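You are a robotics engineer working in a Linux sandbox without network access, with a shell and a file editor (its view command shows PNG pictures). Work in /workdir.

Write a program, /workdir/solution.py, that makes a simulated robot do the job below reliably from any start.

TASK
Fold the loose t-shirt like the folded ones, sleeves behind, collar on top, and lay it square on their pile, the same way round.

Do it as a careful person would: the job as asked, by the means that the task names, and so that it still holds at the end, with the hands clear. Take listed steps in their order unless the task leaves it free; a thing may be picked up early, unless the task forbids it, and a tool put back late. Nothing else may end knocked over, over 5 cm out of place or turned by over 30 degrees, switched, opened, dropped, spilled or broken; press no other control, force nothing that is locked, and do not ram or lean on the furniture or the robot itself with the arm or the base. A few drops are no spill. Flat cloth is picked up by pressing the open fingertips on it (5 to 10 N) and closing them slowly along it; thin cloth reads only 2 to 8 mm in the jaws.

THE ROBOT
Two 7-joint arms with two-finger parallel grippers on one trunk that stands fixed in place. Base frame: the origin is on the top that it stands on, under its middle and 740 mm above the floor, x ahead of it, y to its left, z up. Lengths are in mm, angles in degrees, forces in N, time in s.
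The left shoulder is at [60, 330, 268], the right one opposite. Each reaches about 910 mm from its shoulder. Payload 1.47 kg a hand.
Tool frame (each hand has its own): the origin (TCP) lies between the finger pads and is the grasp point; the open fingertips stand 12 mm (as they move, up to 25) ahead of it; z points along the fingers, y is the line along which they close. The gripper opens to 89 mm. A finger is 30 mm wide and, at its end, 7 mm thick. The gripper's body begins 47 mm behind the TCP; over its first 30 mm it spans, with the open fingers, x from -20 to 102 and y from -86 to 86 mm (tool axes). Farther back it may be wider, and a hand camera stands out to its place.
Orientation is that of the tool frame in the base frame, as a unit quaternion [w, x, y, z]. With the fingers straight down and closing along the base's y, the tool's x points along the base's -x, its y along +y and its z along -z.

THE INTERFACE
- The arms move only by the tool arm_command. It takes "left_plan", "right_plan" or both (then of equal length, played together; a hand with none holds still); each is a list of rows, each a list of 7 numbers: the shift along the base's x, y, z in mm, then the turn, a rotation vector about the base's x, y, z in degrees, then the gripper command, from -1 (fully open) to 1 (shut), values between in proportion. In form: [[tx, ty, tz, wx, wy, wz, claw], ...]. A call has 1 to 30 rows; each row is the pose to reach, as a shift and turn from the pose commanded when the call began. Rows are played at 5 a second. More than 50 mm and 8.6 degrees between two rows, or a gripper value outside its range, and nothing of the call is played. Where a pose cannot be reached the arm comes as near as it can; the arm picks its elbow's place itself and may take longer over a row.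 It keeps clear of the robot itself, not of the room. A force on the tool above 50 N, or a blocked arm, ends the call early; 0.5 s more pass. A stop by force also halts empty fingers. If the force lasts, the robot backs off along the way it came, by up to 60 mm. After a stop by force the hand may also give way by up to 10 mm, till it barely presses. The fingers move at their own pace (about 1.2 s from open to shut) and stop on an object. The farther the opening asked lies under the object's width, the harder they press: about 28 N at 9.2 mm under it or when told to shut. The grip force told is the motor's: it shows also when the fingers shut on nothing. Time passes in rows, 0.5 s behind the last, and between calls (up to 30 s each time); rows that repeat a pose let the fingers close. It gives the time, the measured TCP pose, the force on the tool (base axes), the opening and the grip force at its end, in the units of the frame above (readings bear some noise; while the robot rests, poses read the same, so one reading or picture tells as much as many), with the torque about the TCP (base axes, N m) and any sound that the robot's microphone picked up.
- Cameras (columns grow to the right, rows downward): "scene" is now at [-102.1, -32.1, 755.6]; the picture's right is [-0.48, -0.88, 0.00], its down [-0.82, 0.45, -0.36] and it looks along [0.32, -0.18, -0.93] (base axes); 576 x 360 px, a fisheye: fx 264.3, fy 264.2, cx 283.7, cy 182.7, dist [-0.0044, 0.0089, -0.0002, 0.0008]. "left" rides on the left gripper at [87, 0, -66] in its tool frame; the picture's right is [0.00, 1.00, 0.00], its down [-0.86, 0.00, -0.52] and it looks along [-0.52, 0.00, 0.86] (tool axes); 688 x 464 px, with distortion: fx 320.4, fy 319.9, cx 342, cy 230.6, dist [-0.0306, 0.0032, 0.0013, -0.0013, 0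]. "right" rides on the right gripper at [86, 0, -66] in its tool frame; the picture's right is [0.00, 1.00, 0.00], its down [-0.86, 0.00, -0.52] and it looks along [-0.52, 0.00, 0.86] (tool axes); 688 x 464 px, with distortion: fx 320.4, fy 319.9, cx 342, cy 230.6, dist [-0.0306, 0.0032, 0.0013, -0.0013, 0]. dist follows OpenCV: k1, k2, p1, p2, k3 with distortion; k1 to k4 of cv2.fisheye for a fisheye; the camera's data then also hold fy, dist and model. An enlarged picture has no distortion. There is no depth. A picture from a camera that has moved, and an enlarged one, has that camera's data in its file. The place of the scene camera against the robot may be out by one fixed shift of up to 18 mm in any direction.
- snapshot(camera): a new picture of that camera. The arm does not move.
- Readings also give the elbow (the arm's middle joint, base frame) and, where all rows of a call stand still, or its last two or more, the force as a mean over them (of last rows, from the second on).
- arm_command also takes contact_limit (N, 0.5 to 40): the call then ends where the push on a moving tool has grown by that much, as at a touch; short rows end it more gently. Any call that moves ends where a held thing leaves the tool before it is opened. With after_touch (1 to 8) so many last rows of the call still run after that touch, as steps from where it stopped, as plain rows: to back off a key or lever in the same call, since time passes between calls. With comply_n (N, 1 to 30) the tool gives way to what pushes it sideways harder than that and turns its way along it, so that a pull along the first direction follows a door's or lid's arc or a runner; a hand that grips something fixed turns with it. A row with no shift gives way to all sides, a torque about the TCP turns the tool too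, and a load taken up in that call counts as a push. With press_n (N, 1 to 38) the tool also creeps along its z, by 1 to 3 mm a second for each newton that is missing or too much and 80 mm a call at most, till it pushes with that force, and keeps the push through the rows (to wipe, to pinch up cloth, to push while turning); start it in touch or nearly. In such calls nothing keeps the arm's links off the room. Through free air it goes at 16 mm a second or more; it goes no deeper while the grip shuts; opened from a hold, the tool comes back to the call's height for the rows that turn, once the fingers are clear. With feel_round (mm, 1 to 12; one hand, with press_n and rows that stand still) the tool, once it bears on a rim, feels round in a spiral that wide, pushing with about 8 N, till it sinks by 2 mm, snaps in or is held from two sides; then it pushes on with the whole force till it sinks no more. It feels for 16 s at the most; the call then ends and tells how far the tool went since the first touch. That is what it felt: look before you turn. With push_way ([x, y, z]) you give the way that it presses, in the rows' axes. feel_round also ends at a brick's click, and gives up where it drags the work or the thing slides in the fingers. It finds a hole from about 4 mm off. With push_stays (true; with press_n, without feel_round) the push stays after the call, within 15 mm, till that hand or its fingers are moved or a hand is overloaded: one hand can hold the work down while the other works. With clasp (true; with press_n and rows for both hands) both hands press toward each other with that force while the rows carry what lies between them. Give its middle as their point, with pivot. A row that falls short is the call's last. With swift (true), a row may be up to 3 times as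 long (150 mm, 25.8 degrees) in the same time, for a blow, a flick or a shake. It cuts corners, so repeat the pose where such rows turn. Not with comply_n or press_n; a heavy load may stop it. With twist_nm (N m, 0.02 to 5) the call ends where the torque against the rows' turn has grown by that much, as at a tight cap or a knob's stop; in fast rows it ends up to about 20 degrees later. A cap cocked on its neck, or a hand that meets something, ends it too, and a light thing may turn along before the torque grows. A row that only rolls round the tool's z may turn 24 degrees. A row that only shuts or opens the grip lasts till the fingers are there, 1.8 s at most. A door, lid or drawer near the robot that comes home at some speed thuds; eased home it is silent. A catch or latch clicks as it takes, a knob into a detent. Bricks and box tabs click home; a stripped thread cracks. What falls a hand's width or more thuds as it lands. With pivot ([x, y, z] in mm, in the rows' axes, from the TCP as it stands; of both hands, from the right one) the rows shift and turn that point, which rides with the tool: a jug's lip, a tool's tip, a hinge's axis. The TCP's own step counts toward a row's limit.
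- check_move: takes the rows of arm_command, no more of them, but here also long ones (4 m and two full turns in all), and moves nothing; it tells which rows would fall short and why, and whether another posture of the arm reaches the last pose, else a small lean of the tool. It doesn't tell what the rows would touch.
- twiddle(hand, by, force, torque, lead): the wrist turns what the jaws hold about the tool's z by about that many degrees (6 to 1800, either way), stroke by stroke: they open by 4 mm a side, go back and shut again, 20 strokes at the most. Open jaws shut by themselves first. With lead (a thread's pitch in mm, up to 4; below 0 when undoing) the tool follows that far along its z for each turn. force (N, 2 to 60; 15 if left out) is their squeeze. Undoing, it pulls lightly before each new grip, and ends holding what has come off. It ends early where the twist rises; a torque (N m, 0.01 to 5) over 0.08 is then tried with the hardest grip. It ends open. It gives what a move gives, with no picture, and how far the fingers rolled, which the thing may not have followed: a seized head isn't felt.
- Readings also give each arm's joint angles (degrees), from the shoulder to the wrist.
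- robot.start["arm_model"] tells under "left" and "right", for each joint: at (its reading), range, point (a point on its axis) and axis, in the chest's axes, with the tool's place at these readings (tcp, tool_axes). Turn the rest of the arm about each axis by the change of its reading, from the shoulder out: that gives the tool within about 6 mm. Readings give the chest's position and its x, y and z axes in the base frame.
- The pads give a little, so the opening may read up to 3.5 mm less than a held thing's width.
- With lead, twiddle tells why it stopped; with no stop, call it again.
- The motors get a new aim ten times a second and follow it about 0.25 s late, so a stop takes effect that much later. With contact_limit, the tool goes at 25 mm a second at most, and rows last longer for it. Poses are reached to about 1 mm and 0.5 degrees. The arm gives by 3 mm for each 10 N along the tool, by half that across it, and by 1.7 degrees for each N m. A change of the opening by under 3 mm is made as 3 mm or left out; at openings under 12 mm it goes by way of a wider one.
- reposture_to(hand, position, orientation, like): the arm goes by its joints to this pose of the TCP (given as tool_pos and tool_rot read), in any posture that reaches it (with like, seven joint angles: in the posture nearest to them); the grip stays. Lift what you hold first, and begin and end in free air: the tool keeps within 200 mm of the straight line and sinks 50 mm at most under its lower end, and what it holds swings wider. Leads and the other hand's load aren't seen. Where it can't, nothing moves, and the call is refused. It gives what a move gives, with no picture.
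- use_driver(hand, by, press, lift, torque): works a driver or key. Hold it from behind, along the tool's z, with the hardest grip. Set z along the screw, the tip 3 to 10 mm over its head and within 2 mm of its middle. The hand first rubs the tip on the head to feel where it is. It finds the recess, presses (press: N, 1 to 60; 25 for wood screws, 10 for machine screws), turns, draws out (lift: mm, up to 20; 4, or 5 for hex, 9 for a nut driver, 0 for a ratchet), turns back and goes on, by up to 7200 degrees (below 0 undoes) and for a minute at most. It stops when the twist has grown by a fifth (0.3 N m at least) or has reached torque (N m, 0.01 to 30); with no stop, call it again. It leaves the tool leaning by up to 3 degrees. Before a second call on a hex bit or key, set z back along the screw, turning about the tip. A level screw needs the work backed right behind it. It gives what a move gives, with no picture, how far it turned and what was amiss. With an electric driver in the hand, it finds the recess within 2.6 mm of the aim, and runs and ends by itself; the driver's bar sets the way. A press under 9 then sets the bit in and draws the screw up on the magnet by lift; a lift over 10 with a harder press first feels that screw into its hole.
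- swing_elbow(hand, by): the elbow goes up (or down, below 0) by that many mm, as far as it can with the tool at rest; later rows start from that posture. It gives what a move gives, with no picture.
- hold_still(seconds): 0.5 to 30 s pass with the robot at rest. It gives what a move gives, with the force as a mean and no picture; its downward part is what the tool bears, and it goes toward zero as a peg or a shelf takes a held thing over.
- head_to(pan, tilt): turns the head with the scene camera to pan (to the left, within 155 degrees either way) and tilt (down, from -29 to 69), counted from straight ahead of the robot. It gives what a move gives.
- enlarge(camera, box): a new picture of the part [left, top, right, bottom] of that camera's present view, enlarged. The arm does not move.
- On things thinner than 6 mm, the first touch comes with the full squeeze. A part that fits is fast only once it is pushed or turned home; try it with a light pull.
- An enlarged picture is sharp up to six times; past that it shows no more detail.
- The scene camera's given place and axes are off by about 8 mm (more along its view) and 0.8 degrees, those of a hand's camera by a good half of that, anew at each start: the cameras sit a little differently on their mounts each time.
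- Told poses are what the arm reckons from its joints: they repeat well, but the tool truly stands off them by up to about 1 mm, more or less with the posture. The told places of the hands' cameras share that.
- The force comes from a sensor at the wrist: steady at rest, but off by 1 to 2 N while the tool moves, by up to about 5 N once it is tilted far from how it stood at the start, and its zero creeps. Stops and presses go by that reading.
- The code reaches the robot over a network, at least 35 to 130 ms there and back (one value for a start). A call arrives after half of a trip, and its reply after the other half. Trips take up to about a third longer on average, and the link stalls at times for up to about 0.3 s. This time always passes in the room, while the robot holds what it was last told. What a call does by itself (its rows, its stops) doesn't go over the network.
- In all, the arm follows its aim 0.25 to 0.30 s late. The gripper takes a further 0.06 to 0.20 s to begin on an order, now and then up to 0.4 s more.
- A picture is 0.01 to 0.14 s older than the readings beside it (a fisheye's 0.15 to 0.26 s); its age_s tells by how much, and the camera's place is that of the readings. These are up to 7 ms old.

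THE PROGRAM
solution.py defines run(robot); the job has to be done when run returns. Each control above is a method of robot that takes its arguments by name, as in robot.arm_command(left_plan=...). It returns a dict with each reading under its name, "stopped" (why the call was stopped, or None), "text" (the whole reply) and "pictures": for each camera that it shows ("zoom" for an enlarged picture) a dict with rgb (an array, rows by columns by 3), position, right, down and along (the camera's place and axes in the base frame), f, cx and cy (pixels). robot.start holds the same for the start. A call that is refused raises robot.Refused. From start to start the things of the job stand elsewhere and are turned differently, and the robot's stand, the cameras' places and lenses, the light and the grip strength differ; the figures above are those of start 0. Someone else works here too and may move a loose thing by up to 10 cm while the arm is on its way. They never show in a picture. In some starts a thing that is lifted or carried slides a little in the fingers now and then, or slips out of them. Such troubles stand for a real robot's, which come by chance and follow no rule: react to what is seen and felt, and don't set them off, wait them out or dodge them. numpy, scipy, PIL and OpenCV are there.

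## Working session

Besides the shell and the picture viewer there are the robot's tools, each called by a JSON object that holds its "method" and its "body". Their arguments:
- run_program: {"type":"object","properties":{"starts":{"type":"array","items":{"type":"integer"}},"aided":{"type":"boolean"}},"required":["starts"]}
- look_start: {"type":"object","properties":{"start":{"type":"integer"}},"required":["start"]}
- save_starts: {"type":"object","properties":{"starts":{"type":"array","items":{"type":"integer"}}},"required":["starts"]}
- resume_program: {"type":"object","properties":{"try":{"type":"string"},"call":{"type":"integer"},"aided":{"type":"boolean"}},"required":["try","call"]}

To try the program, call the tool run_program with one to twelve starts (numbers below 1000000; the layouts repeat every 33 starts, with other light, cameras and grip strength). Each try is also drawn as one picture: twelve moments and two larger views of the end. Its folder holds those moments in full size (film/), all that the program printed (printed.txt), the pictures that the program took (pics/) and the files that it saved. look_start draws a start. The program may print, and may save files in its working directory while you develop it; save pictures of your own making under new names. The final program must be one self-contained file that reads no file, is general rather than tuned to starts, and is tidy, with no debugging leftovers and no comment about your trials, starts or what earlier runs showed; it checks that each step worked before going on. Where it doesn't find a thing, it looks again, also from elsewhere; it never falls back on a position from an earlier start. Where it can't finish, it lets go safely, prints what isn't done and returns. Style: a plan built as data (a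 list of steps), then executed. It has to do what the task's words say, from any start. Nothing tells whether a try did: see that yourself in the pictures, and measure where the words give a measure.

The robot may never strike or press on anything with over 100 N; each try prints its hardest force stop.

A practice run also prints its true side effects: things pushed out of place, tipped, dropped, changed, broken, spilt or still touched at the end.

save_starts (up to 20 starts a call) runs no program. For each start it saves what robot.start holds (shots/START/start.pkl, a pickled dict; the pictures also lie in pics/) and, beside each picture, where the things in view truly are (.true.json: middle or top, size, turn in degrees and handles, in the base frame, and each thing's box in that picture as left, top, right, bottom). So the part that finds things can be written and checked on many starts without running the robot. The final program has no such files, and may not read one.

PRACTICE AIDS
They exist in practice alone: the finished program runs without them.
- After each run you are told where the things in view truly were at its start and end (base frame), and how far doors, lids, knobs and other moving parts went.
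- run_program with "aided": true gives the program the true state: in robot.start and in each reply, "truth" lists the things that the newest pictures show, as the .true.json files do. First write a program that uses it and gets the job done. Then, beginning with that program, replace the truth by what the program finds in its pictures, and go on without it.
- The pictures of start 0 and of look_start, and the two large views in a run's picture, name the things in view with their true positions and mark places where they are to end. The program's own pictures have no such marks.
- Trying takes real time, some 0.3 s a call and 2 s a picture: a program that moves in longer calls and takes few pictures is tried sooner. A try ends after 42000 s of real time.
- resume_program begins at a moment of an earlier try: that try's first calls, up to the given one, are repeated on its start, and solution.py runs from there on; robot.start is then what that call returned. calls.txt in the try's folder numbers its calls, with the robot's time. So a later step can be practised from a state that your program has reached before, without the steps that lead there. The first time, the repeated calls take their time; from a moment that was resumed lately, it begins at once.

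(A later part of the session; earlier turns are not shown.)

```bash
cd /workdir; wc -l src/* dev/*.py; cat src/a_head.py src/tune.py src/b_arms.py
```

```text
   172 src/a_head.py
   341 src/b_arms.py
   200 src/c_eye.py
   211 src/d_moves.py
   229 src/e_job.py
     3 src/tune.py
    33 dev/base0.py
    93 dev/base1.py
    11 dev/dbg.py
    69 dev/exp6.py
    21 dev/exp7.py
    29 dev/exp8.py
    33 dev/geo.py
     5 dev/h_see.py
    78 dev/hook.py
    32 dev/iktest.py
    14 dev/lay.py
    12 dev/maps.py
    40 dev/mock.py
    14 dev/mont.py
    14 dev/mont0.py
    22 dev/mont1.py
    17 dev/pre1.py
    15 dev/pre2.py
    24 dev/rl.py
  1156 dev/sol.py
    12 dev/tops.py
     6 dev/which.py
    26 dev/why.py
    20 dev/zoom.py
  2952 total
"""Fold the loose t-shirt like the folded ones and lay it on their pile.

The heap is drawn out by a sleeve, stretched between both sleeves and then laid
face down by its hem. Both sides are folded in, the shoulders are folded down to
the hem, and the packet is carried to the pile by its folded edge. A pile that is
in the way is slid aside and put back afterwards. A hand camera measures the shirt
before and after every move.

Lengths are in mm, angles in degrees and forces in N, in the robot's base frame.
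"""
from collections import namedtuple
from itertools import product

import cv2
import numpy as np
from scipy import ndimage
from scipy.optimize import least_squares
from scipy.spatial.transform import Rotation

# The robot.
SIDE = {"left": 1, "right": -1}
OTHER = {"left": "right", "right": "left"}
BASE = {hand: np.array([60.0, 330.0 * side]) for hand, side in SIDE.items()}
BASE_RADIUS = 63
OPEN = 89                # widest opening of the fingers
TIP = 25                 # nearly shut fingertips stand this far ahead of the TCP
HOVER = 130              # fingertip height at which work on the table begins and ends
REAR = -160              # no link goes farther back than the head's mast does

# The shirt, flat: (across, along) from the middle of its hem.
SHIRT_LENGTH = 428
HEM_WIDTH = 305
# The shirt, folded.
PILE_WIDTH, PILE_LENGTH, PILE_HEIGHT = 189, 229, 42
PRINT_TO_MIDDLE = 34     # from the middle of the chest print to that of a folded shirt


class Trouble(Exception):
    """A move could not be made, or did not have its effect."""


class Undone(Trouble):
    """The shirt is out of shape and has to be spread out anew."""


# ---------------------------------------------------------------- geometry

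def wrap(angle):
    return (angle + 180) % 360 - 180


def direction(angle):
    return np.array([np.cos(np.radians(angle)), np.sin(np.radians(angle))])


def bearing(vector):
    return float(np.degrees(np.arctan2(vector[1], vector[0])))


def norm(vectors):
    return np.linalg.norm(vectors, axis=-1)


def shortfall(value, wanted, tolerance):
    """A cost: 0 down to `wanted`, 1 at `tolerance` below it, and rising fast."""
    return (np.maximum(wanted - value, 0) / tolerance) ** 2


class Frame:
    """A place on the table, with an `along` axis and an `across` axis to its left."""

    def __init__(self, origin, heading):
        self.origin, self.heading = np.asarray(origin, float), wrap(heading)
        self.along, self.across = direction(heading), direction(heading + 90)

    def at(self, across, along):
        return (self.origin + np.multiply.outer(across, self.across)
                + np.multiply.outer(along, self.along))

    def local(self, points):
        offset = points - self.origin
        return offset @ self.across, offset @ self.along

    def shifted(self, across, along):
        return Frame(self.at(across, along), self.heading)

    def sides(self):
        """Each hand, with the side of this frame (1 for its left) that it is on."""
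        return [(hand, side if self.along[0] > 0 else -side) for hand, side in SIDE.items()]


def pile_distance(pile, points):
    """How far the points lie outside the pile's rectangle (negative inside)."""
    across, along = pile.local(points)
    across, along = abs(across) - PILE_WIDTH / 2, abs(along) - PILE_LENGTH / 2
    inside = np.minimum(np.maximum(across, along), 0)
    return np.hypot(np.maximum(across, 0), np.maximum(along, 0)) + inside


def tool_poses(keys):
    """TCP positions and tool orientations for keys as a Path holds them."""
    keys = np.atleast_2d(keys)
    zero = np.zeros(len(keys))
    lean = Rotation.from_rotvec(np.c_[keys[:, 5], -keys[:, 4], zero], degrees=True)
    yaw = Rotation.from_rotvec(np.c_[zero, zero, keys[:, 3] + 180], degrees=True)
    turn = lean * yaw * Rotation.from_rotvec([0, np.pi, 0])
    return keys[:, :3] - turn.apply([0, 0, TIP]), turn


class Path:
    """One way for a hand to make a move; `cost` says how much less it is liked.

    A key is [x, y, z, yaw, lean x, lean y, opening]: the place of the fingertips,
    the bearing of the hand's camera, and the angle by which the fingers point off
    the vertical, as a vector on the table.
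    """

    def __init__(self, xy, z, yaw, lean=(0, 0), gap=OPEN, cost=0.0):
        self.keys = [np.array([*xy, z, yaw, *lean, gap], float)]
        self.rows = [1]
        self.cost = cost

    def to(self, xy=None, z=None, turn=0, lean=None, gap=None, pace=45, rows=1):
        """Adds a key, reached at `pace` mm a row and in at least `rows` rows."""
        key = self.keys[-1].copy()
        key[3] += turn
        for part, value in ((slice(0, 2), xy), (2, z), (slice(4, 6), lean), (6, gap)):
            if value is not None:
                key[part] = value
        change = key - self.keys[-1]
        self.rows.append(int(np.ceil(max(rows, norm(change[:3]) / pace, norm(change[3:6]) / 8))))
        self.keys.append(key)
        return self

    def arc(self, xy, z, height, steps, lean=(0, 0)):
        """Adds half an ellipse that ends at `xy`, `z`, leaning by `lean` more."""
        start = self.keys[-1]
        for share in np.arange(1, steps + 1) / steps:
            self.to(start[:2] + (xy - start[:2]) * (1 - np.cos(np.pi * share)) / 2,
                    start[2] + (z - start[2]) * share + height * np.sin(np.pi * share),
                    lean=start[4:6] + np.multiply(lean, share))
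        return self

    def release(self, away=(0, 0), wipe=0):
        """Adds letting go and rising, at first with a shift by `away`."""
        xy, z = self.keys[-1][:2], self.keys[-1][2]
        self.to(xy + np.multiply(away, wipe), z + 2, gap=32 - 12 * (wipe > 0), rows=3).to(xy + away, z + 40, rows=2)
        return self.to(z=z + HOVER)


def pinch_path(xy, yaw, lean=(0, 0), surface=0.5, gap=45, cost=0.0):
    """A path that sets the open fingertips on cloth at height `surface` and shuts them."""
    touch = surface + 15 * np.sin(np.radians(norm(lean)))
    path = Path(xy, surface + HOVER, yaw, lean, gap, cost)
    return path.to(z=touch + 10).to(z=touch, rows=2).to(gap=0)


SHUT_KEY = 3             # the key of a pinch_path at which the fingers have shut


def row_counts(paths):
    """How many rows lead to each key when the paths are played in step."""
    return np.max([path.rows for path in paths], axis=0, initial=1)


def sample(paths, counts, first, last):
    """The rows that take the paths through keys first..last: [path, row, 7]."""
    keys = np.array([path.keys for path in paths])
    return np.stack([keys[:, i] - (keys[:, i] - keys[:, i - 1]) * left / counts[i]
                     for i in range(first, last + 1) for left in range(counts[i])[::-1]], axis=1)


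TUNE=dict(sleeve=27,hem=10,grip=32,across=78,hgap=50,apart=3,land=12,hz=22,away=0,wipe=0,cacross=76,capart=2,cwipe=0,inset=14,gap=56,recline=35,slip=15,stop=18,drop=20,press=7)


# ---------------------------------------------------------------- arms

# Balls [x, y, z, radius] that cover the head's mast, and a hand in its tool frame.
MAST_BALLS = np.array([[0, 0, 15, 40], [45, 0, 72, 28], [0, 0, 80, 35], [-125, 0, 760, 70]]
                      + [[-0.2 * z, 0, 85 + z, 28] for z in range(60, 660, 60)])
HAND_BALLS = np.array([[0, 0, 8, 17], [0, 0, 8, 17], [0, 22, -45, 24], [0, -22, -45, 24],
                       [0, 20, -85, 36], [0, -20, -85, 36], [90, 0, -78, 23],
                       [55, 0, -108, 14], [-42, 0, -105, 24], [0, 0, -135, 46],
                       [0, 0, -195, 44], [0, 0, -260, 44]], float)
FINGER_TRAVEL = np.array([0.5, -0.5, 0.45, -0.45] + [0] * 8)
LINK_RADII = np.array([60, 50, 50, 55, 50, 50, 50, 50, 65, 60, 50, 45, 45, 45], float)
RADII = np.r_[LINK_RADII, HAND_BALLS[:, 3]]
SHOULDER, FOREARM, HAND, FINGERS = slice(0, 8), slice(8, 14), slice(14, 26), slice(14, 16)
JOINT_MARGINS = np.array([16, 16, 16, 3, 16, 16, 16])
WORST_COST = 30          # no move that costs more is made
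ALOFT = 280              # with the fingertips higher, an elbow may be swung in mid-move

# A path with the posture it begins in, the swing that the elbow is kept at (or NaN),
# and the arm's balls along it.
Course = namedtuple("Course", "cost path start swing balls")


def clearance(balls, radii, others, other_radii):
    """The smallest distance between two sets of balls, over their last axis."""
    squares = ((balls ** 2).sum(-1)[..., None] + (others ** 2).sum(-1)[..., None, :]
               - 2 * balls @ np.swapaxes(others, -1, -2))
    return (np.sqrt(abs(squares)) - radii[:, None] - other_radii).min(axis=(-2, -1))


def wall_clearance(balls, walls):
    """How far an arm's balls keep within the walls behind and ahead."""
    return np.minimum(balls[..., 0] - RADII - walls[0], walls[1] - balls[..., 0] - RADII).min(-1)


class Chain:
    """The kinematics of one arm, for many postures (in radians) at once."""

    def __init__(self, hand, start):
        model, chest = start["arm_model"][hand], np.array(start["chest position"])
        self.hand, self.mirror = hand, -SIDE[hand]
        self.axes = np.array(model["axis"]) / norm(model["axis"])[:, None]
        self.points, self.tcp = chest + model["point"], chest + model["tcp"]
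        self.tool = np.array(model["tool_axes"]).T
        self.zero, self.limits = np.radians(model["at"]), np.radians(model["range"]).T

    def forward(self, joints):
        """TCP, tool axes, and a point and the axis of every joint."""
        turn, shift = np.tile(np.eye(3), (len(joints), 1, 1)), np.zeros((len(joints), 3))
        points, axes = [], []
        for axis, point, angle in zip(self.axes, self.points, (joints - self.zero).T):
            points.append(turn @ point + shift)
            axes.append(turn @ axis)
            turn = turn @ Rotation.from_rotvec(np.outer(angle, axis)).as_matrix()
            shift = points[-1] - turn @ point
        return turn @ self.tcp + shift, turn @ self.tool, np.stack(points, 1), np.stack(axes, 1)

    def elbow(self, points, axes):
        """The elbow's swing about the line from shoulder to wrist, and each joint's part in it."""
        upper, line = points[:, 3] - points[:, 1], points[:, 5] - points[:, 1]
        line *= self.mirror / norm(line)[:, None]
        outward, tangent = np.cross(line, [0, 0, 1]), np.cross(line, upper)
        angle = np.arctan2((upper * outward).sum(1), (tangent * outward).sum(1))
        rates = (np.cross(axes, upper[:, None]) * tangent[:, None]).sum(2) * (np.arange(7) < 3)
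        return angle, rates / norm(tangent)[:, None] ** 2

    def solve(self, joints, keys, steps, swing=None):
        """Moves the joints as little as possible to reach the keys, as the robot does.

        With `swing`, the elbow also goes toward that angle (in radians) outward from its
        highest place. Returns the joints and the tool's remaining error.
        """
        places, turns = tool_poses(keys)
        for _ in range(steps):
            tcp, tool, points, axes = self.forward(joints)
            error = np.c_[(places - tcp) / 1000,
                          (turns * Rotation.from_matrix(tool).inv()).as_rotvec()]
            effect = np.dstack([np.cross(axes, tcp[:, None] - points) / 1000, axes])
            if swing is not None:
                angle, rates = self.elbow(points, axes)
                effect = np.dstack([effect, rates])
                error = np.c_[error, np.clip(swing - angle, -0.11, 0.11)]
            normal = effect.transpose(0, 2, 1) @ effect + 1e-4 * np.eye(error.shape[1])
            change = (effect @ np.linalg.solve(normal, error[..., None]))[..., 0]
            joints = joints + change / np.maximum(abs(change).max(1, keepdims=True) / 0.5, 1)
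        return joints, norm(error[:, :6]) * 1000

    def swinging(self, joints, keys, swing):
        """Postures that take the elbow back to its swing in small steps, the tool at rest."""
        steps = [joints]
        for _ in range(4):
            steps.append(self.solve(steps[-1], keys, 3, swing)[0])
        return steps[1:]

    def postures(self, keys):
        """Postures all round the elbow's swing for each key: joints, swings, key indices."""
        index, swing, branch = np.array(list(product(
            range(len(keys)), range(-60, 61, 10), (1, -1)))).T
        keys, swing = keys[index], np.radians(swing)
        reach = keys[:, :2] - BASE[self.hand]
        azimuth = self.mirror * np.degrees(np.arctan2(reach[:, 1], reach[:, 0]))
        ahead = np.clip((norm(reach) - 500) / 375, -0.5, 0.5) * np.cos(swing)
        aside = np.degrees(np.arctan2(branch * np.sin(swing), branch * ahead))
        tilt = branch * np.degrees(np.arcsin(np.hypot(np.sin(swing), ahead)))
        seeds = np.tile([0.0, 0, 0, 115, 0, 70, 0], (len(keys), 1))
        seeds[:, [0, 1, 2, 6]] = np.c_[azimuth - aside, tilt, aside,
                                       azimuth - self.mirror * keys[:, 3]]
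        joints, error = self.solve(np.radians(seeds), keys, 12, swing)
        joints = np.radians(wrap(np.degrees(joints)))
        good = (error < 1) & (joints > self.limits[0]).all(1) & (joints < self.limits[1]).all(1)
        return joints[good], swing[good], index[good]

    def balls(self, joints, gaps):
        """The middles of the balls that cover arm and hand; RADII gives their sizes."""
        tcp, tool, points, axes = self.forward(joints)
        shoulder, elbow, wrist = points[:, 1], points[:, 3], points[:, 5]
        up, housing, upper, _, fore, pitch, _ = self.mirror * axes.transpose(1, 0, 2)
        links = [shoulder - 250 * up, shoulder - 170 * up, shoulder - 90 * up, shoulder,
                 shoulder + 80 * housing, shoulder + 80 * housing + 110 * upper,
                 shoulder + 120 * upper, shoulder + 210 * upper,
                 elbow, wrist - 290 * fore, wrist - 190 * fore,
                 wrist - 95 * fore - 65 * pitch, wrist - 65 * pitch, wrist]
        hand = HAND_BALLS[:, :3] + np.outer(gaps, FINGER_TRAVEL)[..., None] * [0, 1, 0]
        hand = tcp[:, None] + hand @ tool.transpose(0, 2, 1)
        return np.concatenate([np.stack(links, 1), hand], axis=1)

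    def strain(self, joints, balls, walls):
        """The cost of nearing joint limits, singular postures, walls and the robot."""
        margin = np.degrees(np.minimum(joints - self.limits[0], self.limits[1] - joints))
        room = np.min([
            wall_clearance(balls, walls),
            balls[:, FOREARM, 2].min(1) - 140,
            clearance(balls, RADII, MAST_BALLS[:, :3], MAST_BALLS[:, 3]),
            clearance(balls[:, HAND], RADII[HAND], balls[:, SHOULDER], RADII[SHOULDER])], axis=0)
        return (shortfall(room, 22, 4) + shortfall(margin / JOINT_MARGINS, 1, 0.2).max(1)
                + shortfall(np.hypot(np.sin(joints[:, 1]), np.cos(joints[:, 2])), 0.55, 0.1)
                + shortfall(np.degrees(joints[:, 3]), 50, 5)
                + shortfall(np.degrees(joints[:, 5]), 25, 7))

    def transit(self, start, goals):
        """The balls along the way from one posture to others: [goal, moment, ball, 3]."""
        return np.stack([self.balls(start + share * (goals - start), [OPEN] * len(goals))
                         for share in np.linspace(0, 1, 9)], axis=1)

    def courses(self, paths, counts, now, walls):
        """Follows every path from every posture, and gives the cheapest courses."""
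        starts, swings, index = self.postures(np.array([path.keys[0] for path in paths]))
        if not len(index):
            return []
        way = self.transit(now, starts)[:, 1:-1]
        fixed = (np.array([path.cost for path in paths])[index] + 0.25 * norm(starts - now)
                 + shortfall(wall_clearance(way, walls).min(1), 12, 3)
                 + np.minimum(shortfall(way[:, :, FINGERS, 2].min((1, 2)), 100, 15), 6))
        trial = np.tile(np.arange(len(index)), 3)
        swings = np.r_[swings * np.nan, swings, swings * 0]
        fixed, worst, joints, trace = fixed[trial] + 3 * np.isfinite(swings), 0, starts[trial], []
        for key in range(len(counts)):
            for keys in sample(paths, counts, key, key).transpose(1, 0, 2):
                keys = keys[index[trial]]
                joints, error = self.solve(joints, keys, 3)
                trace.append(self.balls(joints, keys[:, 6]))
                worst = np.maximum(worst, self.strain(joints, trace[-1], walls) + error ** 2)
            held = np.isfinite(swings) & (keys[:, 2] > ALOFT)
            if key and held.any():
                joints[held] = self.swinging(joints[held], keys[held], swings[held])[-1]
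            alive = fixed + worst < WORST_COST
            if not alive.any():
                return []
            trial, swings, fixed, worst, joints, *trace = (
                values[alive] for values in (trial, swings, fixed, worst, joints, *trace))
        return [Course(fixed[i] + worst[i], paths[index[trial[i]]], starts[trial[i]], swings[i],
                       np.array([balls[i] for balls in trace]))
                for i in np.argsort(fixed + worst)[:24]]


class Arms:
    """Chooses among paths and postures, and plays them on the robot."""

    def __init__(self, robot):
        self.robot, self.reading = robot, robot.start
        self.chains = {hand: Chain(hand, robot.start) for hand in SIDE}
        self.walls = (REAR, np.inf)
        self.aim = {hand: self.measured(hand) for hand in SIDE}
        self.swings = {}

    def measured(self, hand):
        """The key at which the hand stands."""
        turn = Rotation.from_quat(np.roll(self.reading[hand + "_tool_rot"], -1))
        fingers = turn.apply([0, 0, 1])
        lean = direction(bearing(fingers)) * np.degrees(np.arccos(np.clip(-fingers[2], -1, 1)))
        upright = Rotation.from_rotvec([-lean[1], lean[0], 0], degrees=True) * turn
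        return np.array([*(self.reading[hand + "_tool_pos"] + TIP * fingers),
                         bearing(upright.apply([1, 0, 0])), *lean, self.gap(hand)])

    def gap(self, hand):
        return self.reading[hand + "_finger_gap"]

    def force(self, hand):
        return np.array(self.reading[hand + "_force"])

    def joints(self, hand):
        return np.radians(self.reading[hand + "_joint angles"])

    def rank(self, options):
        """The safe pairs of courses for {hand: paths}; a hand without paths is parked."""
        counts = row_counts([path for paths in options.values() for path in paths])
        left, right = (
            self.chains[hand].courses(options.get(hand, [Path((340, 420 * side), 300, 0)]),
                                      counts if hand in options else [1],
                                      self.joints(hand), self.walls)
            for hand, side in SIDE.items())
        pairs = []
        for one, other in product(left, right):
            apart = clearance(one.balls, RADII, other.balls, RADII).min()
            cost = one.cost + other.cost + shortfall(apart, 30, 5)
            if cost < WORST_COST:
                pairs.append((cost, {"left": one, "right": other}, list(options)))
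        return pairs

    def choices(self, *alternatives):
        """The ways to make a move, best first. Less liked paths are weighed only at need."""
        costs = [path.cost for options in alternatives for paths in options.values()
                 for path in paths]
        for limit in (1, 4, np.inf):
            liked = [{hand: [path for path in paths if path.cost <= limit]
                      for hand, paths in options.items()} for options in alternatives]
            ranked = sorted((pair for options in liked if all(options.values())
                             for pair in self.rank(options)), key=lambda pair: pair[0])
            if max(costs, default=0) <= limit or ranked and ranked[0][0] < limit + 5:
                return ranked

    def stage(self, *alternatives):
        """Brings the hands to the start of the best paths on offer, and returns those."""
        for _, courses, working in self.choices(*alternatives)[:40]:
            if all(self.reposture(hand, courses[hand].path.keys[0], courses[hand].start)
                   for hand in self.order(courses, working)):
                paths = {hand: courses[hand].path for hand in working}
                self.swings = {hand: courses[hand].swing for hand in working}
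                if any(abs(self.gap(hand) - path.keys[0][6]) > 5 for hand, path in paths.items()):
                    self.send({hand: path.keys[:1] for hand, path in paths.items()})
                return paths
        raise Trouble("the arms have no safe way to make the move")

    def order(self, courses, working):
        """The order in which the hands go to their starts, so that they do not meet."""
        way = {hand: self.chains[hand].transit(self.joints(hand), course.start[None])[0]
               for hand, course in courses.items()}
        room = {hand: min(clearance(way[hand][1:], RADII, way[other][0], RADII).min(),
                          clearance(way[hand][-1], RADII, way[other], RADII).min())
                for hand, other in OTHER.items()}
        first = max(room, key=room.get)
        if room[first] < 15 and working:
            self.park()
        return first, OTHER[first]

    def reposture(self, hand, key, joints):
        """Goes to the key through free air. False if the robot refuses."""
        if (abs(joints - self.joints(hand)).max() < 0.15
                and norm(wrap(key - self.aim[hand])[:6]) < 0.5):
            return True
        places, turns = tool_poses(key)
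        try:
            reply = self.robot.reposture_to(
                hand=hand, position=places[0].tolist(), like=np.degrees(joints).tolist(),
                orientation=np.roll(turns.as_quat()[0], 1).tolist())
        except self.robot.Refused:
            return False
        self.take(reply, {hand: key})
        return True

    def take(self, reply, aims, may_stop=False):
        """Notes a move's reply, and checks that the hands came to their aims."""
        self.reading = reply
        self.aim.update(aims)
        short = any(norm(self.measured(hand)[:3] - key[:3]) > 12 for hand, key in aims.items())
        if reply["stopped"] or short:
            self.aim.update({hand: self.measured(hand) for hand in aims})
            if not may_stop:
                raise Trouble(reply["stopped"] or "a hand fell short of its aim")

    def send(self, rows, **limits):
        """Plays {hand: keys}, one row for each key."""
        for first in range(0, max(map(len, rows.values())), 30):
            plans, aims = {}, {}
            for hand, keys in rows.items():
                keys = np.array(keys[first:first + 30])
                (place, turn), (places, turns) = tool_poses(self.aim[hand]), tool_poses(keys)
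                plans[hand + "_plan"] = np.c_[
                    places - place, (turns * turn.inv()).as_rotvec(degrees=True),
                    np.clip(1 - 2 * keys[:, 6] / OPEN, -1, 1)].tolist()
                aims[hand] = keys[-1]
            self.take(self.robot.arm_command(**plans, **limits), aims, may_stop=bool(limits))

    def play(self, paths, first=1, last=None):
        """Takes {hand: path} in step through keys first..last, steadying the elbows aloft."""
        counts = row_counts(paths.values())
        last = len(counts) - 1 if last is None else last
        for key in range(first, last + 1):
            steadied = [hand for hand, path in paths.items()
                        if np.isfinite(self.swings.get(hand, np.nan)) and path.keys[key][2] > ALOFT]
            if steadied or key == last:
                self.send(dict(zip(paths, sample(paths.values(), counts, first, key))))
                first = key + 1
            for hand in steadied:
                for joints in self.chains[hand].swinging(self.joints(hand)[None], self.aim[hand],
                                                         self.swings[hand]):
                    self.reposture(hand, self.aim[hand], joints[0])

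    def here(self, hand):
        """A path that begins where the hand is."""
        x, y, z, yaw, *lean, gap = self.aim[hand]
        return Path((x, y), z, yaw, lean, gap)

    def pinch(self, paths, press=6):
        """Plays staged pinch paths until the fingers have shut on cloth."""
        unloaded = {hand: self.force(hand)[2] for hand in paths}
        self.play(paths, last=SHUT_KEY - 1)
        for _ in range(6):
            excess = {hand: self.force(hand)[2] - unloaded[hand] - press for hand in paths}
            fixes = {hand: self.here(hand).to(z=self.aim[hand][2] + np.clip(over / 2.5, -2.5, 3))
                     for hand, over in excess.items() if not -3 <= over <= 5}
            if not fixes:
                break
            self.play(fixes)
        self.play({hand: self.here(hand).to(gap=0) for hand in paths})
        if min(map(self.gap, paths)) < 1.8:
            raise Trouble("the fingers caught no cloth")

    def park(self):
        self.stage({})

    def let_go(self):
        """Lowers whatever is held, opens the fingers and lifts them clear."""
        self.swings = {}
        held = [hand for hand in SIDE if 1.8 < self.gap(hand) < 20]
        if held:
            self.play({hand: self.here(hand).to(z=min(self.aim[hand][2], 110), gap=0)
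                       for hand in held})
        self.play({hand: self.here(hand).to(gap=max(self.gap(hand), 45))
                   .to(z=max(self.aim[hand][2], HOVER + PILE_HEIGHT)) for hand in SIDE})
```

```bash
cd /workdir; cat src/c_eye.py
```

```text
# ---------------------------------------------------------------- seeing

CELL = 2                 # size of a cell in the maps of the table


class View:
    """A hand camera's picture, with `error` (shift and turn of its mount) taken out."""

    def __init__(self, picture, error=np.zeros(6)):
        self.picture = picture
        axes = np.array([picture["right"], picture["down"], picture["along"]]).T
        self.position = picture["position"] + axes @ error[:3]
        self.axes = axes @ Rotation.from_rotvec(error[3:], degrees=True).as_matrix()

    def colours(self, middle, half, z):
        """The cells of a square round `middle` at height z, and their colours."""
        steps = np.arange(-half, half, CELL)
        cells = middle + np.stack(np.meshgrid(steps, steps, indexing="ij"), axis=-1)
        rays = (np.dstack([cells, np.full(cells.shape[:2], z)]) - self.position) @ self.axes
        x, y = (rays[..., i] / np.maximum(rays[..., 2], 1) for i in (0, 1))
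        picture, r2 = self.picture, np.minimum(x * x + y * y, 4)
        k1, k2, p1, p2, k3 = picture.get("dist", np.zeros(5))
        radial = 1 + r2 * (k1 + r2 * (k2 + r2 * k3))
        columns = picture["f"] * (x * radial + 2 * p1 * x * y + p2 * (r2 + 2 * x * x))
        rows = (picture.get("fy", picture["f"])
                * (y * radial + 2 * p2 * x * y + p1 * (r2 + 2 * y * y)))
        image = cv2.GaussianBlur(np.asarray(picture["rgb"], np.float32), (0, 0), 0.6)
        return cells, cv2.remap(image, np.float32(columns + picture["cx"]),
                                np.float32(rows + picture["cy"]), cv2.INTER_LINEAR)

    def cloth(self, z, middle=None, half=520):
        """Cells at height z, which of them show red cloth, and their colours."""
        cells, colours = self.colours(self.position[:2] if middle is None else middle, half, z)
        red, green, blue = colours.transpose(2, 0, 1)
        mask = ((red - green) / (red + green + 25) > 0.17) & (
            (green - blue) / (green + blue + 25) < 0.2)
        return cells, mask, colours

    def prints(self, z):
        """Frames on the chest prints that lie in full view, heading for the collar."""
        cells, mask, _ = self.cloth(z)
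        labels, count = ndimage.label(ndimage.binary_fill_holes(mask) & ~mask)
        found = []
        for label in np.flatnonzero(np.bincount(labels.ravel()) * CELL ** 2 > 1200)[1:]:
            points = cells[labels == label]
            spread = (points - points.mean(0)) @ [1, 1j]
            if 35 < abs(spread).max() < 75:
                top = np.angle(spread[abs(spread).argmax()], deg=True)
                heading = top + wrap(np.angle((spread ** 3).sum(), deg=True) - 3 * top) / 3
                found.append(Frame(points.mean(0), heading))
        return found

    def piles(self):
        """Frames in the middle of the folded shirts that lie on top."""
        cells, mask, _ = self.cloth(PILE_HEIGHT)
        frames = [mark.shifted(0, PRINT_TO_MIDDLE) for mark in self.prints(PILE_HEIGHT)]
        return [frame for frame in frames if mask[pile_distance(frame, cells) < -12].mean() > 0.7]

    def table_edge(self, middle, heading):
        """How far the table reaches along a base axis, and whether a plain wall follows."""
        cells, mask, colours = (np.rot90(part, -heading // 90)
                                for part in self.cloth(0, np.array(middle), 185))
        shade = np.log(colours + 5)
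        shade[ndimage.binary_dilation(mask, iterations=8)] = np.nan
        steps = np.ma.median(np.ma.masked_invalid(shade[4:] - shade[:-4]), axis=1)
        steps = abs(steps.filled(0)).max(1)
        first = int(np.argmax(steps > min(0.05, 0.9 * steps.max())))
        row = first + int(steps[first:first + 6].argmax()) + 2
        beyond = np.nan_to_num(shade[min(row + 6, len(shade) - 2):row + 26, :, 1])
        beyond = ndimage.uniform_filter1d(beyond, 9, axis=0)
        floor_joints = (ndimage.median_filter(beyond, (1, 11)) - beyond > 0.08).mean()
        return cells[row, 0] @ direction(heading), floor_joints < 0.02


class Eye:
    """Looks straight down with one hand's camera."""

    def __init__(self, arms):
        self.arms, self.hand, self.error = arms, "left", np.zeros(6)

    def snapshot(self, hand):
        picture = self.arms.robot.snapshot(camera=hand)["pictures"][hand]
        return View(picture, self.error * (hand == self.hand))

    def look(self, xy, height=560, yaws=(0,)):
        self.arms.stage({self.hand: [
            Path(xy - 53 * direction(yaw), height - 114, yaw, 19 * direction(yaw), cost=rank)
            for rank, yaw in enumerate(yaws)]})
        return self.snapshot(self.hand)

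    def calibrate(self, mark):
        """Finds the camera's error from views of the pile's print from several sides."""
        outward = bearing(mark - BASE[self.hand])
        sightings = []
        for turn, height, aside in ((0, 520, 130), (0, 300, -90), (110, 330, 70),
                                    (110, 520, -60), (-110, 520, 60), (-110, 330, -70)):
            above = Frame(mark + 40 * direction(outward), outward + turn).at(aside, 0)
            try:
                view = self.look(above, height, [outward + turn * share for share in (1, 0.7)])
            except Trouble:
                continue
            sightings += [(view.picture, ([*seen.origin, PILE_HEIGHT] - view.position) @ view.axes)
                          for seen in view.prints(PILE_HEIGHT) if norm(seen.origin - mark) < 30]

        def misfit(unknown):
            parts = [unknown[:3] / 4, unknown[3:6] / 0.35, (unknown[6:] - mark) / 10]
            for picture, ray in sightings:
                view = View(picture, unknown[:6])
                ray = view.axes @ ray
                hit = view.position + ray * (PILE_HEIGHT - view.position[2]) / ray[2]
                parts.append(hit[:2] - unknown[6:])
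            return np.concatenate(parts)

        self.error = least_squares(misfit, np.r_[self.error, mark], loss="soft_l1").x[:6]


class Shape:
    """The outline of the loose shirt as it lies on the table."""

    def __init__(self, view, pile, table_end, z):
        cells, mask, colours = view.cloth(z)
        above = (view.position[2] - PILE_HEIGHT) / (view.position[2] - z)
        on_top = view.position[:2] + (cells - view.position[:2]) * above
        loose = (mask & (cells[..., 0] < table_end + 60)
                 & (np.minimum(pile_distance(pile, cells), pile_distance(pile, on_top)) > 10))
        labels, count = ndimage.label(ndimage.binary_opening(loose))
        sizes = np.bincount(labels.ravel(), minlength=2)[1:] * CELL ** 2
        if sizes.max() < 4000:
            raise Trouble("the loose shirt is not in view")
        shirt = ndimage.binary_fill_holes(labels == sizes.argmax() + 1)
        white = shirt & ~mask & (colours[..., 1] > 1.5 * np.median(colours[shirt][:, 1]))
        self.view, self.points = view, cells[shirt]
        self.middle = self.points.mean(0)
        self.face_up = white.sum() * CELL ** 2 > 600
        self.whole = colours[ndimage.binary_dilation(shirt, iterations=3)].any(axis=1).all()

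    def end(self, heading, depth=8):
        """The middle of the part that reaches farthest in a direction."""
        reach = self.points @ direction(heading)
        return self.points[reach > reach.max() - depth].mean(0)

    def tips(self):
        """Frames on the parts that stick out, heading outward; long, broad ones first."""
        points, tips = self.points, []
        for _ in range(3):
            far = points[norm(points - self.middle).argmax()]
            tips.append(Frame(far, bearing(far - self.middle)))
            points = points[(points - self.middle) @ tips[-1].along
                            < 0.7 * norm(points - self.middle)]
        return sorted(tips, key=lambda tip: -norm(tip.origin - self.middle)
                      * (norm(self.points - tip.origin) < 25).sum() ** 0.4)

    def box(self, headings):
        """The smallest rectangle round nearly all of it: middle, width and length."""
        boxes = []
        for heading in headings:
            frame = Frame(self.middle, heading)
            low, high = np.percentile(frame.local(self.points), [2, 98], axis=1)
            boxes.append((frame.shifted(*(low + high) / 2), *(high - low) / 0.96))
        return min(boxes, key=lambda box: box[1] * box[2])

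    def hem(self):
        """Frames in both corners of the hem, heading inward, if it lies open; else None."""
        best, best_fill = None, 0.9
        for heading in range(-180, 180, 3):
            frame = Frame(self.middle, heading)
            across, along = frame.local(self.points)
            depth = along - along.min()
            band = across[(depth > 12) & (depth <= 62)]
            fill = len(band) * CELL ** 2 / (50 * (np.ptp(band) + CELL))
            if abs(np.ptp(band) - HEM_WIDTH) < 35 and fill > best_fill:
                best, best_fill = (heading, self.points[depth < 62]), fill
        if best is None:
            return None
        heading, points = best
        return [Frame(points[(points @ direction(heading + turn)).argmin()], heading + turn)
                for turn in (-45, 45)]

    def body(self, rough):
        """The shirt's frame, at its hem and heading for the neck, and its length."""
        across, along = rough.local(self.points)
        start = np.percentile(along[abs(across) < 80], 0.5)
        band = across[(along > start + 40) & (along < start + 120)]
        hem = rough.at(band.mean(), start)
        collar = []
        for side in (1, -1):
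            half = (side * across > 0) & (side * across < 85)
            if not half.any():
                raise Undone("the shirt is not where it was laid")
            collar.append(self.points[half & (along > along[half].max() - 6)].mean(0))
        neck = np.mean(collar, axis=0)
        return Frame(hem, bearing(neck - hem)), norm(neck - hem) + 4

    def edge(self, frame, side, first, last):
        """How far out one side lies, in bands of 20 mm along the frame."""
        across, along = frame.local(self.points)
        return np.array([np.max(side * across[abs(along - middle) < 10], initial=0)
                         for middle in range(first, last + 1, 20)])
```

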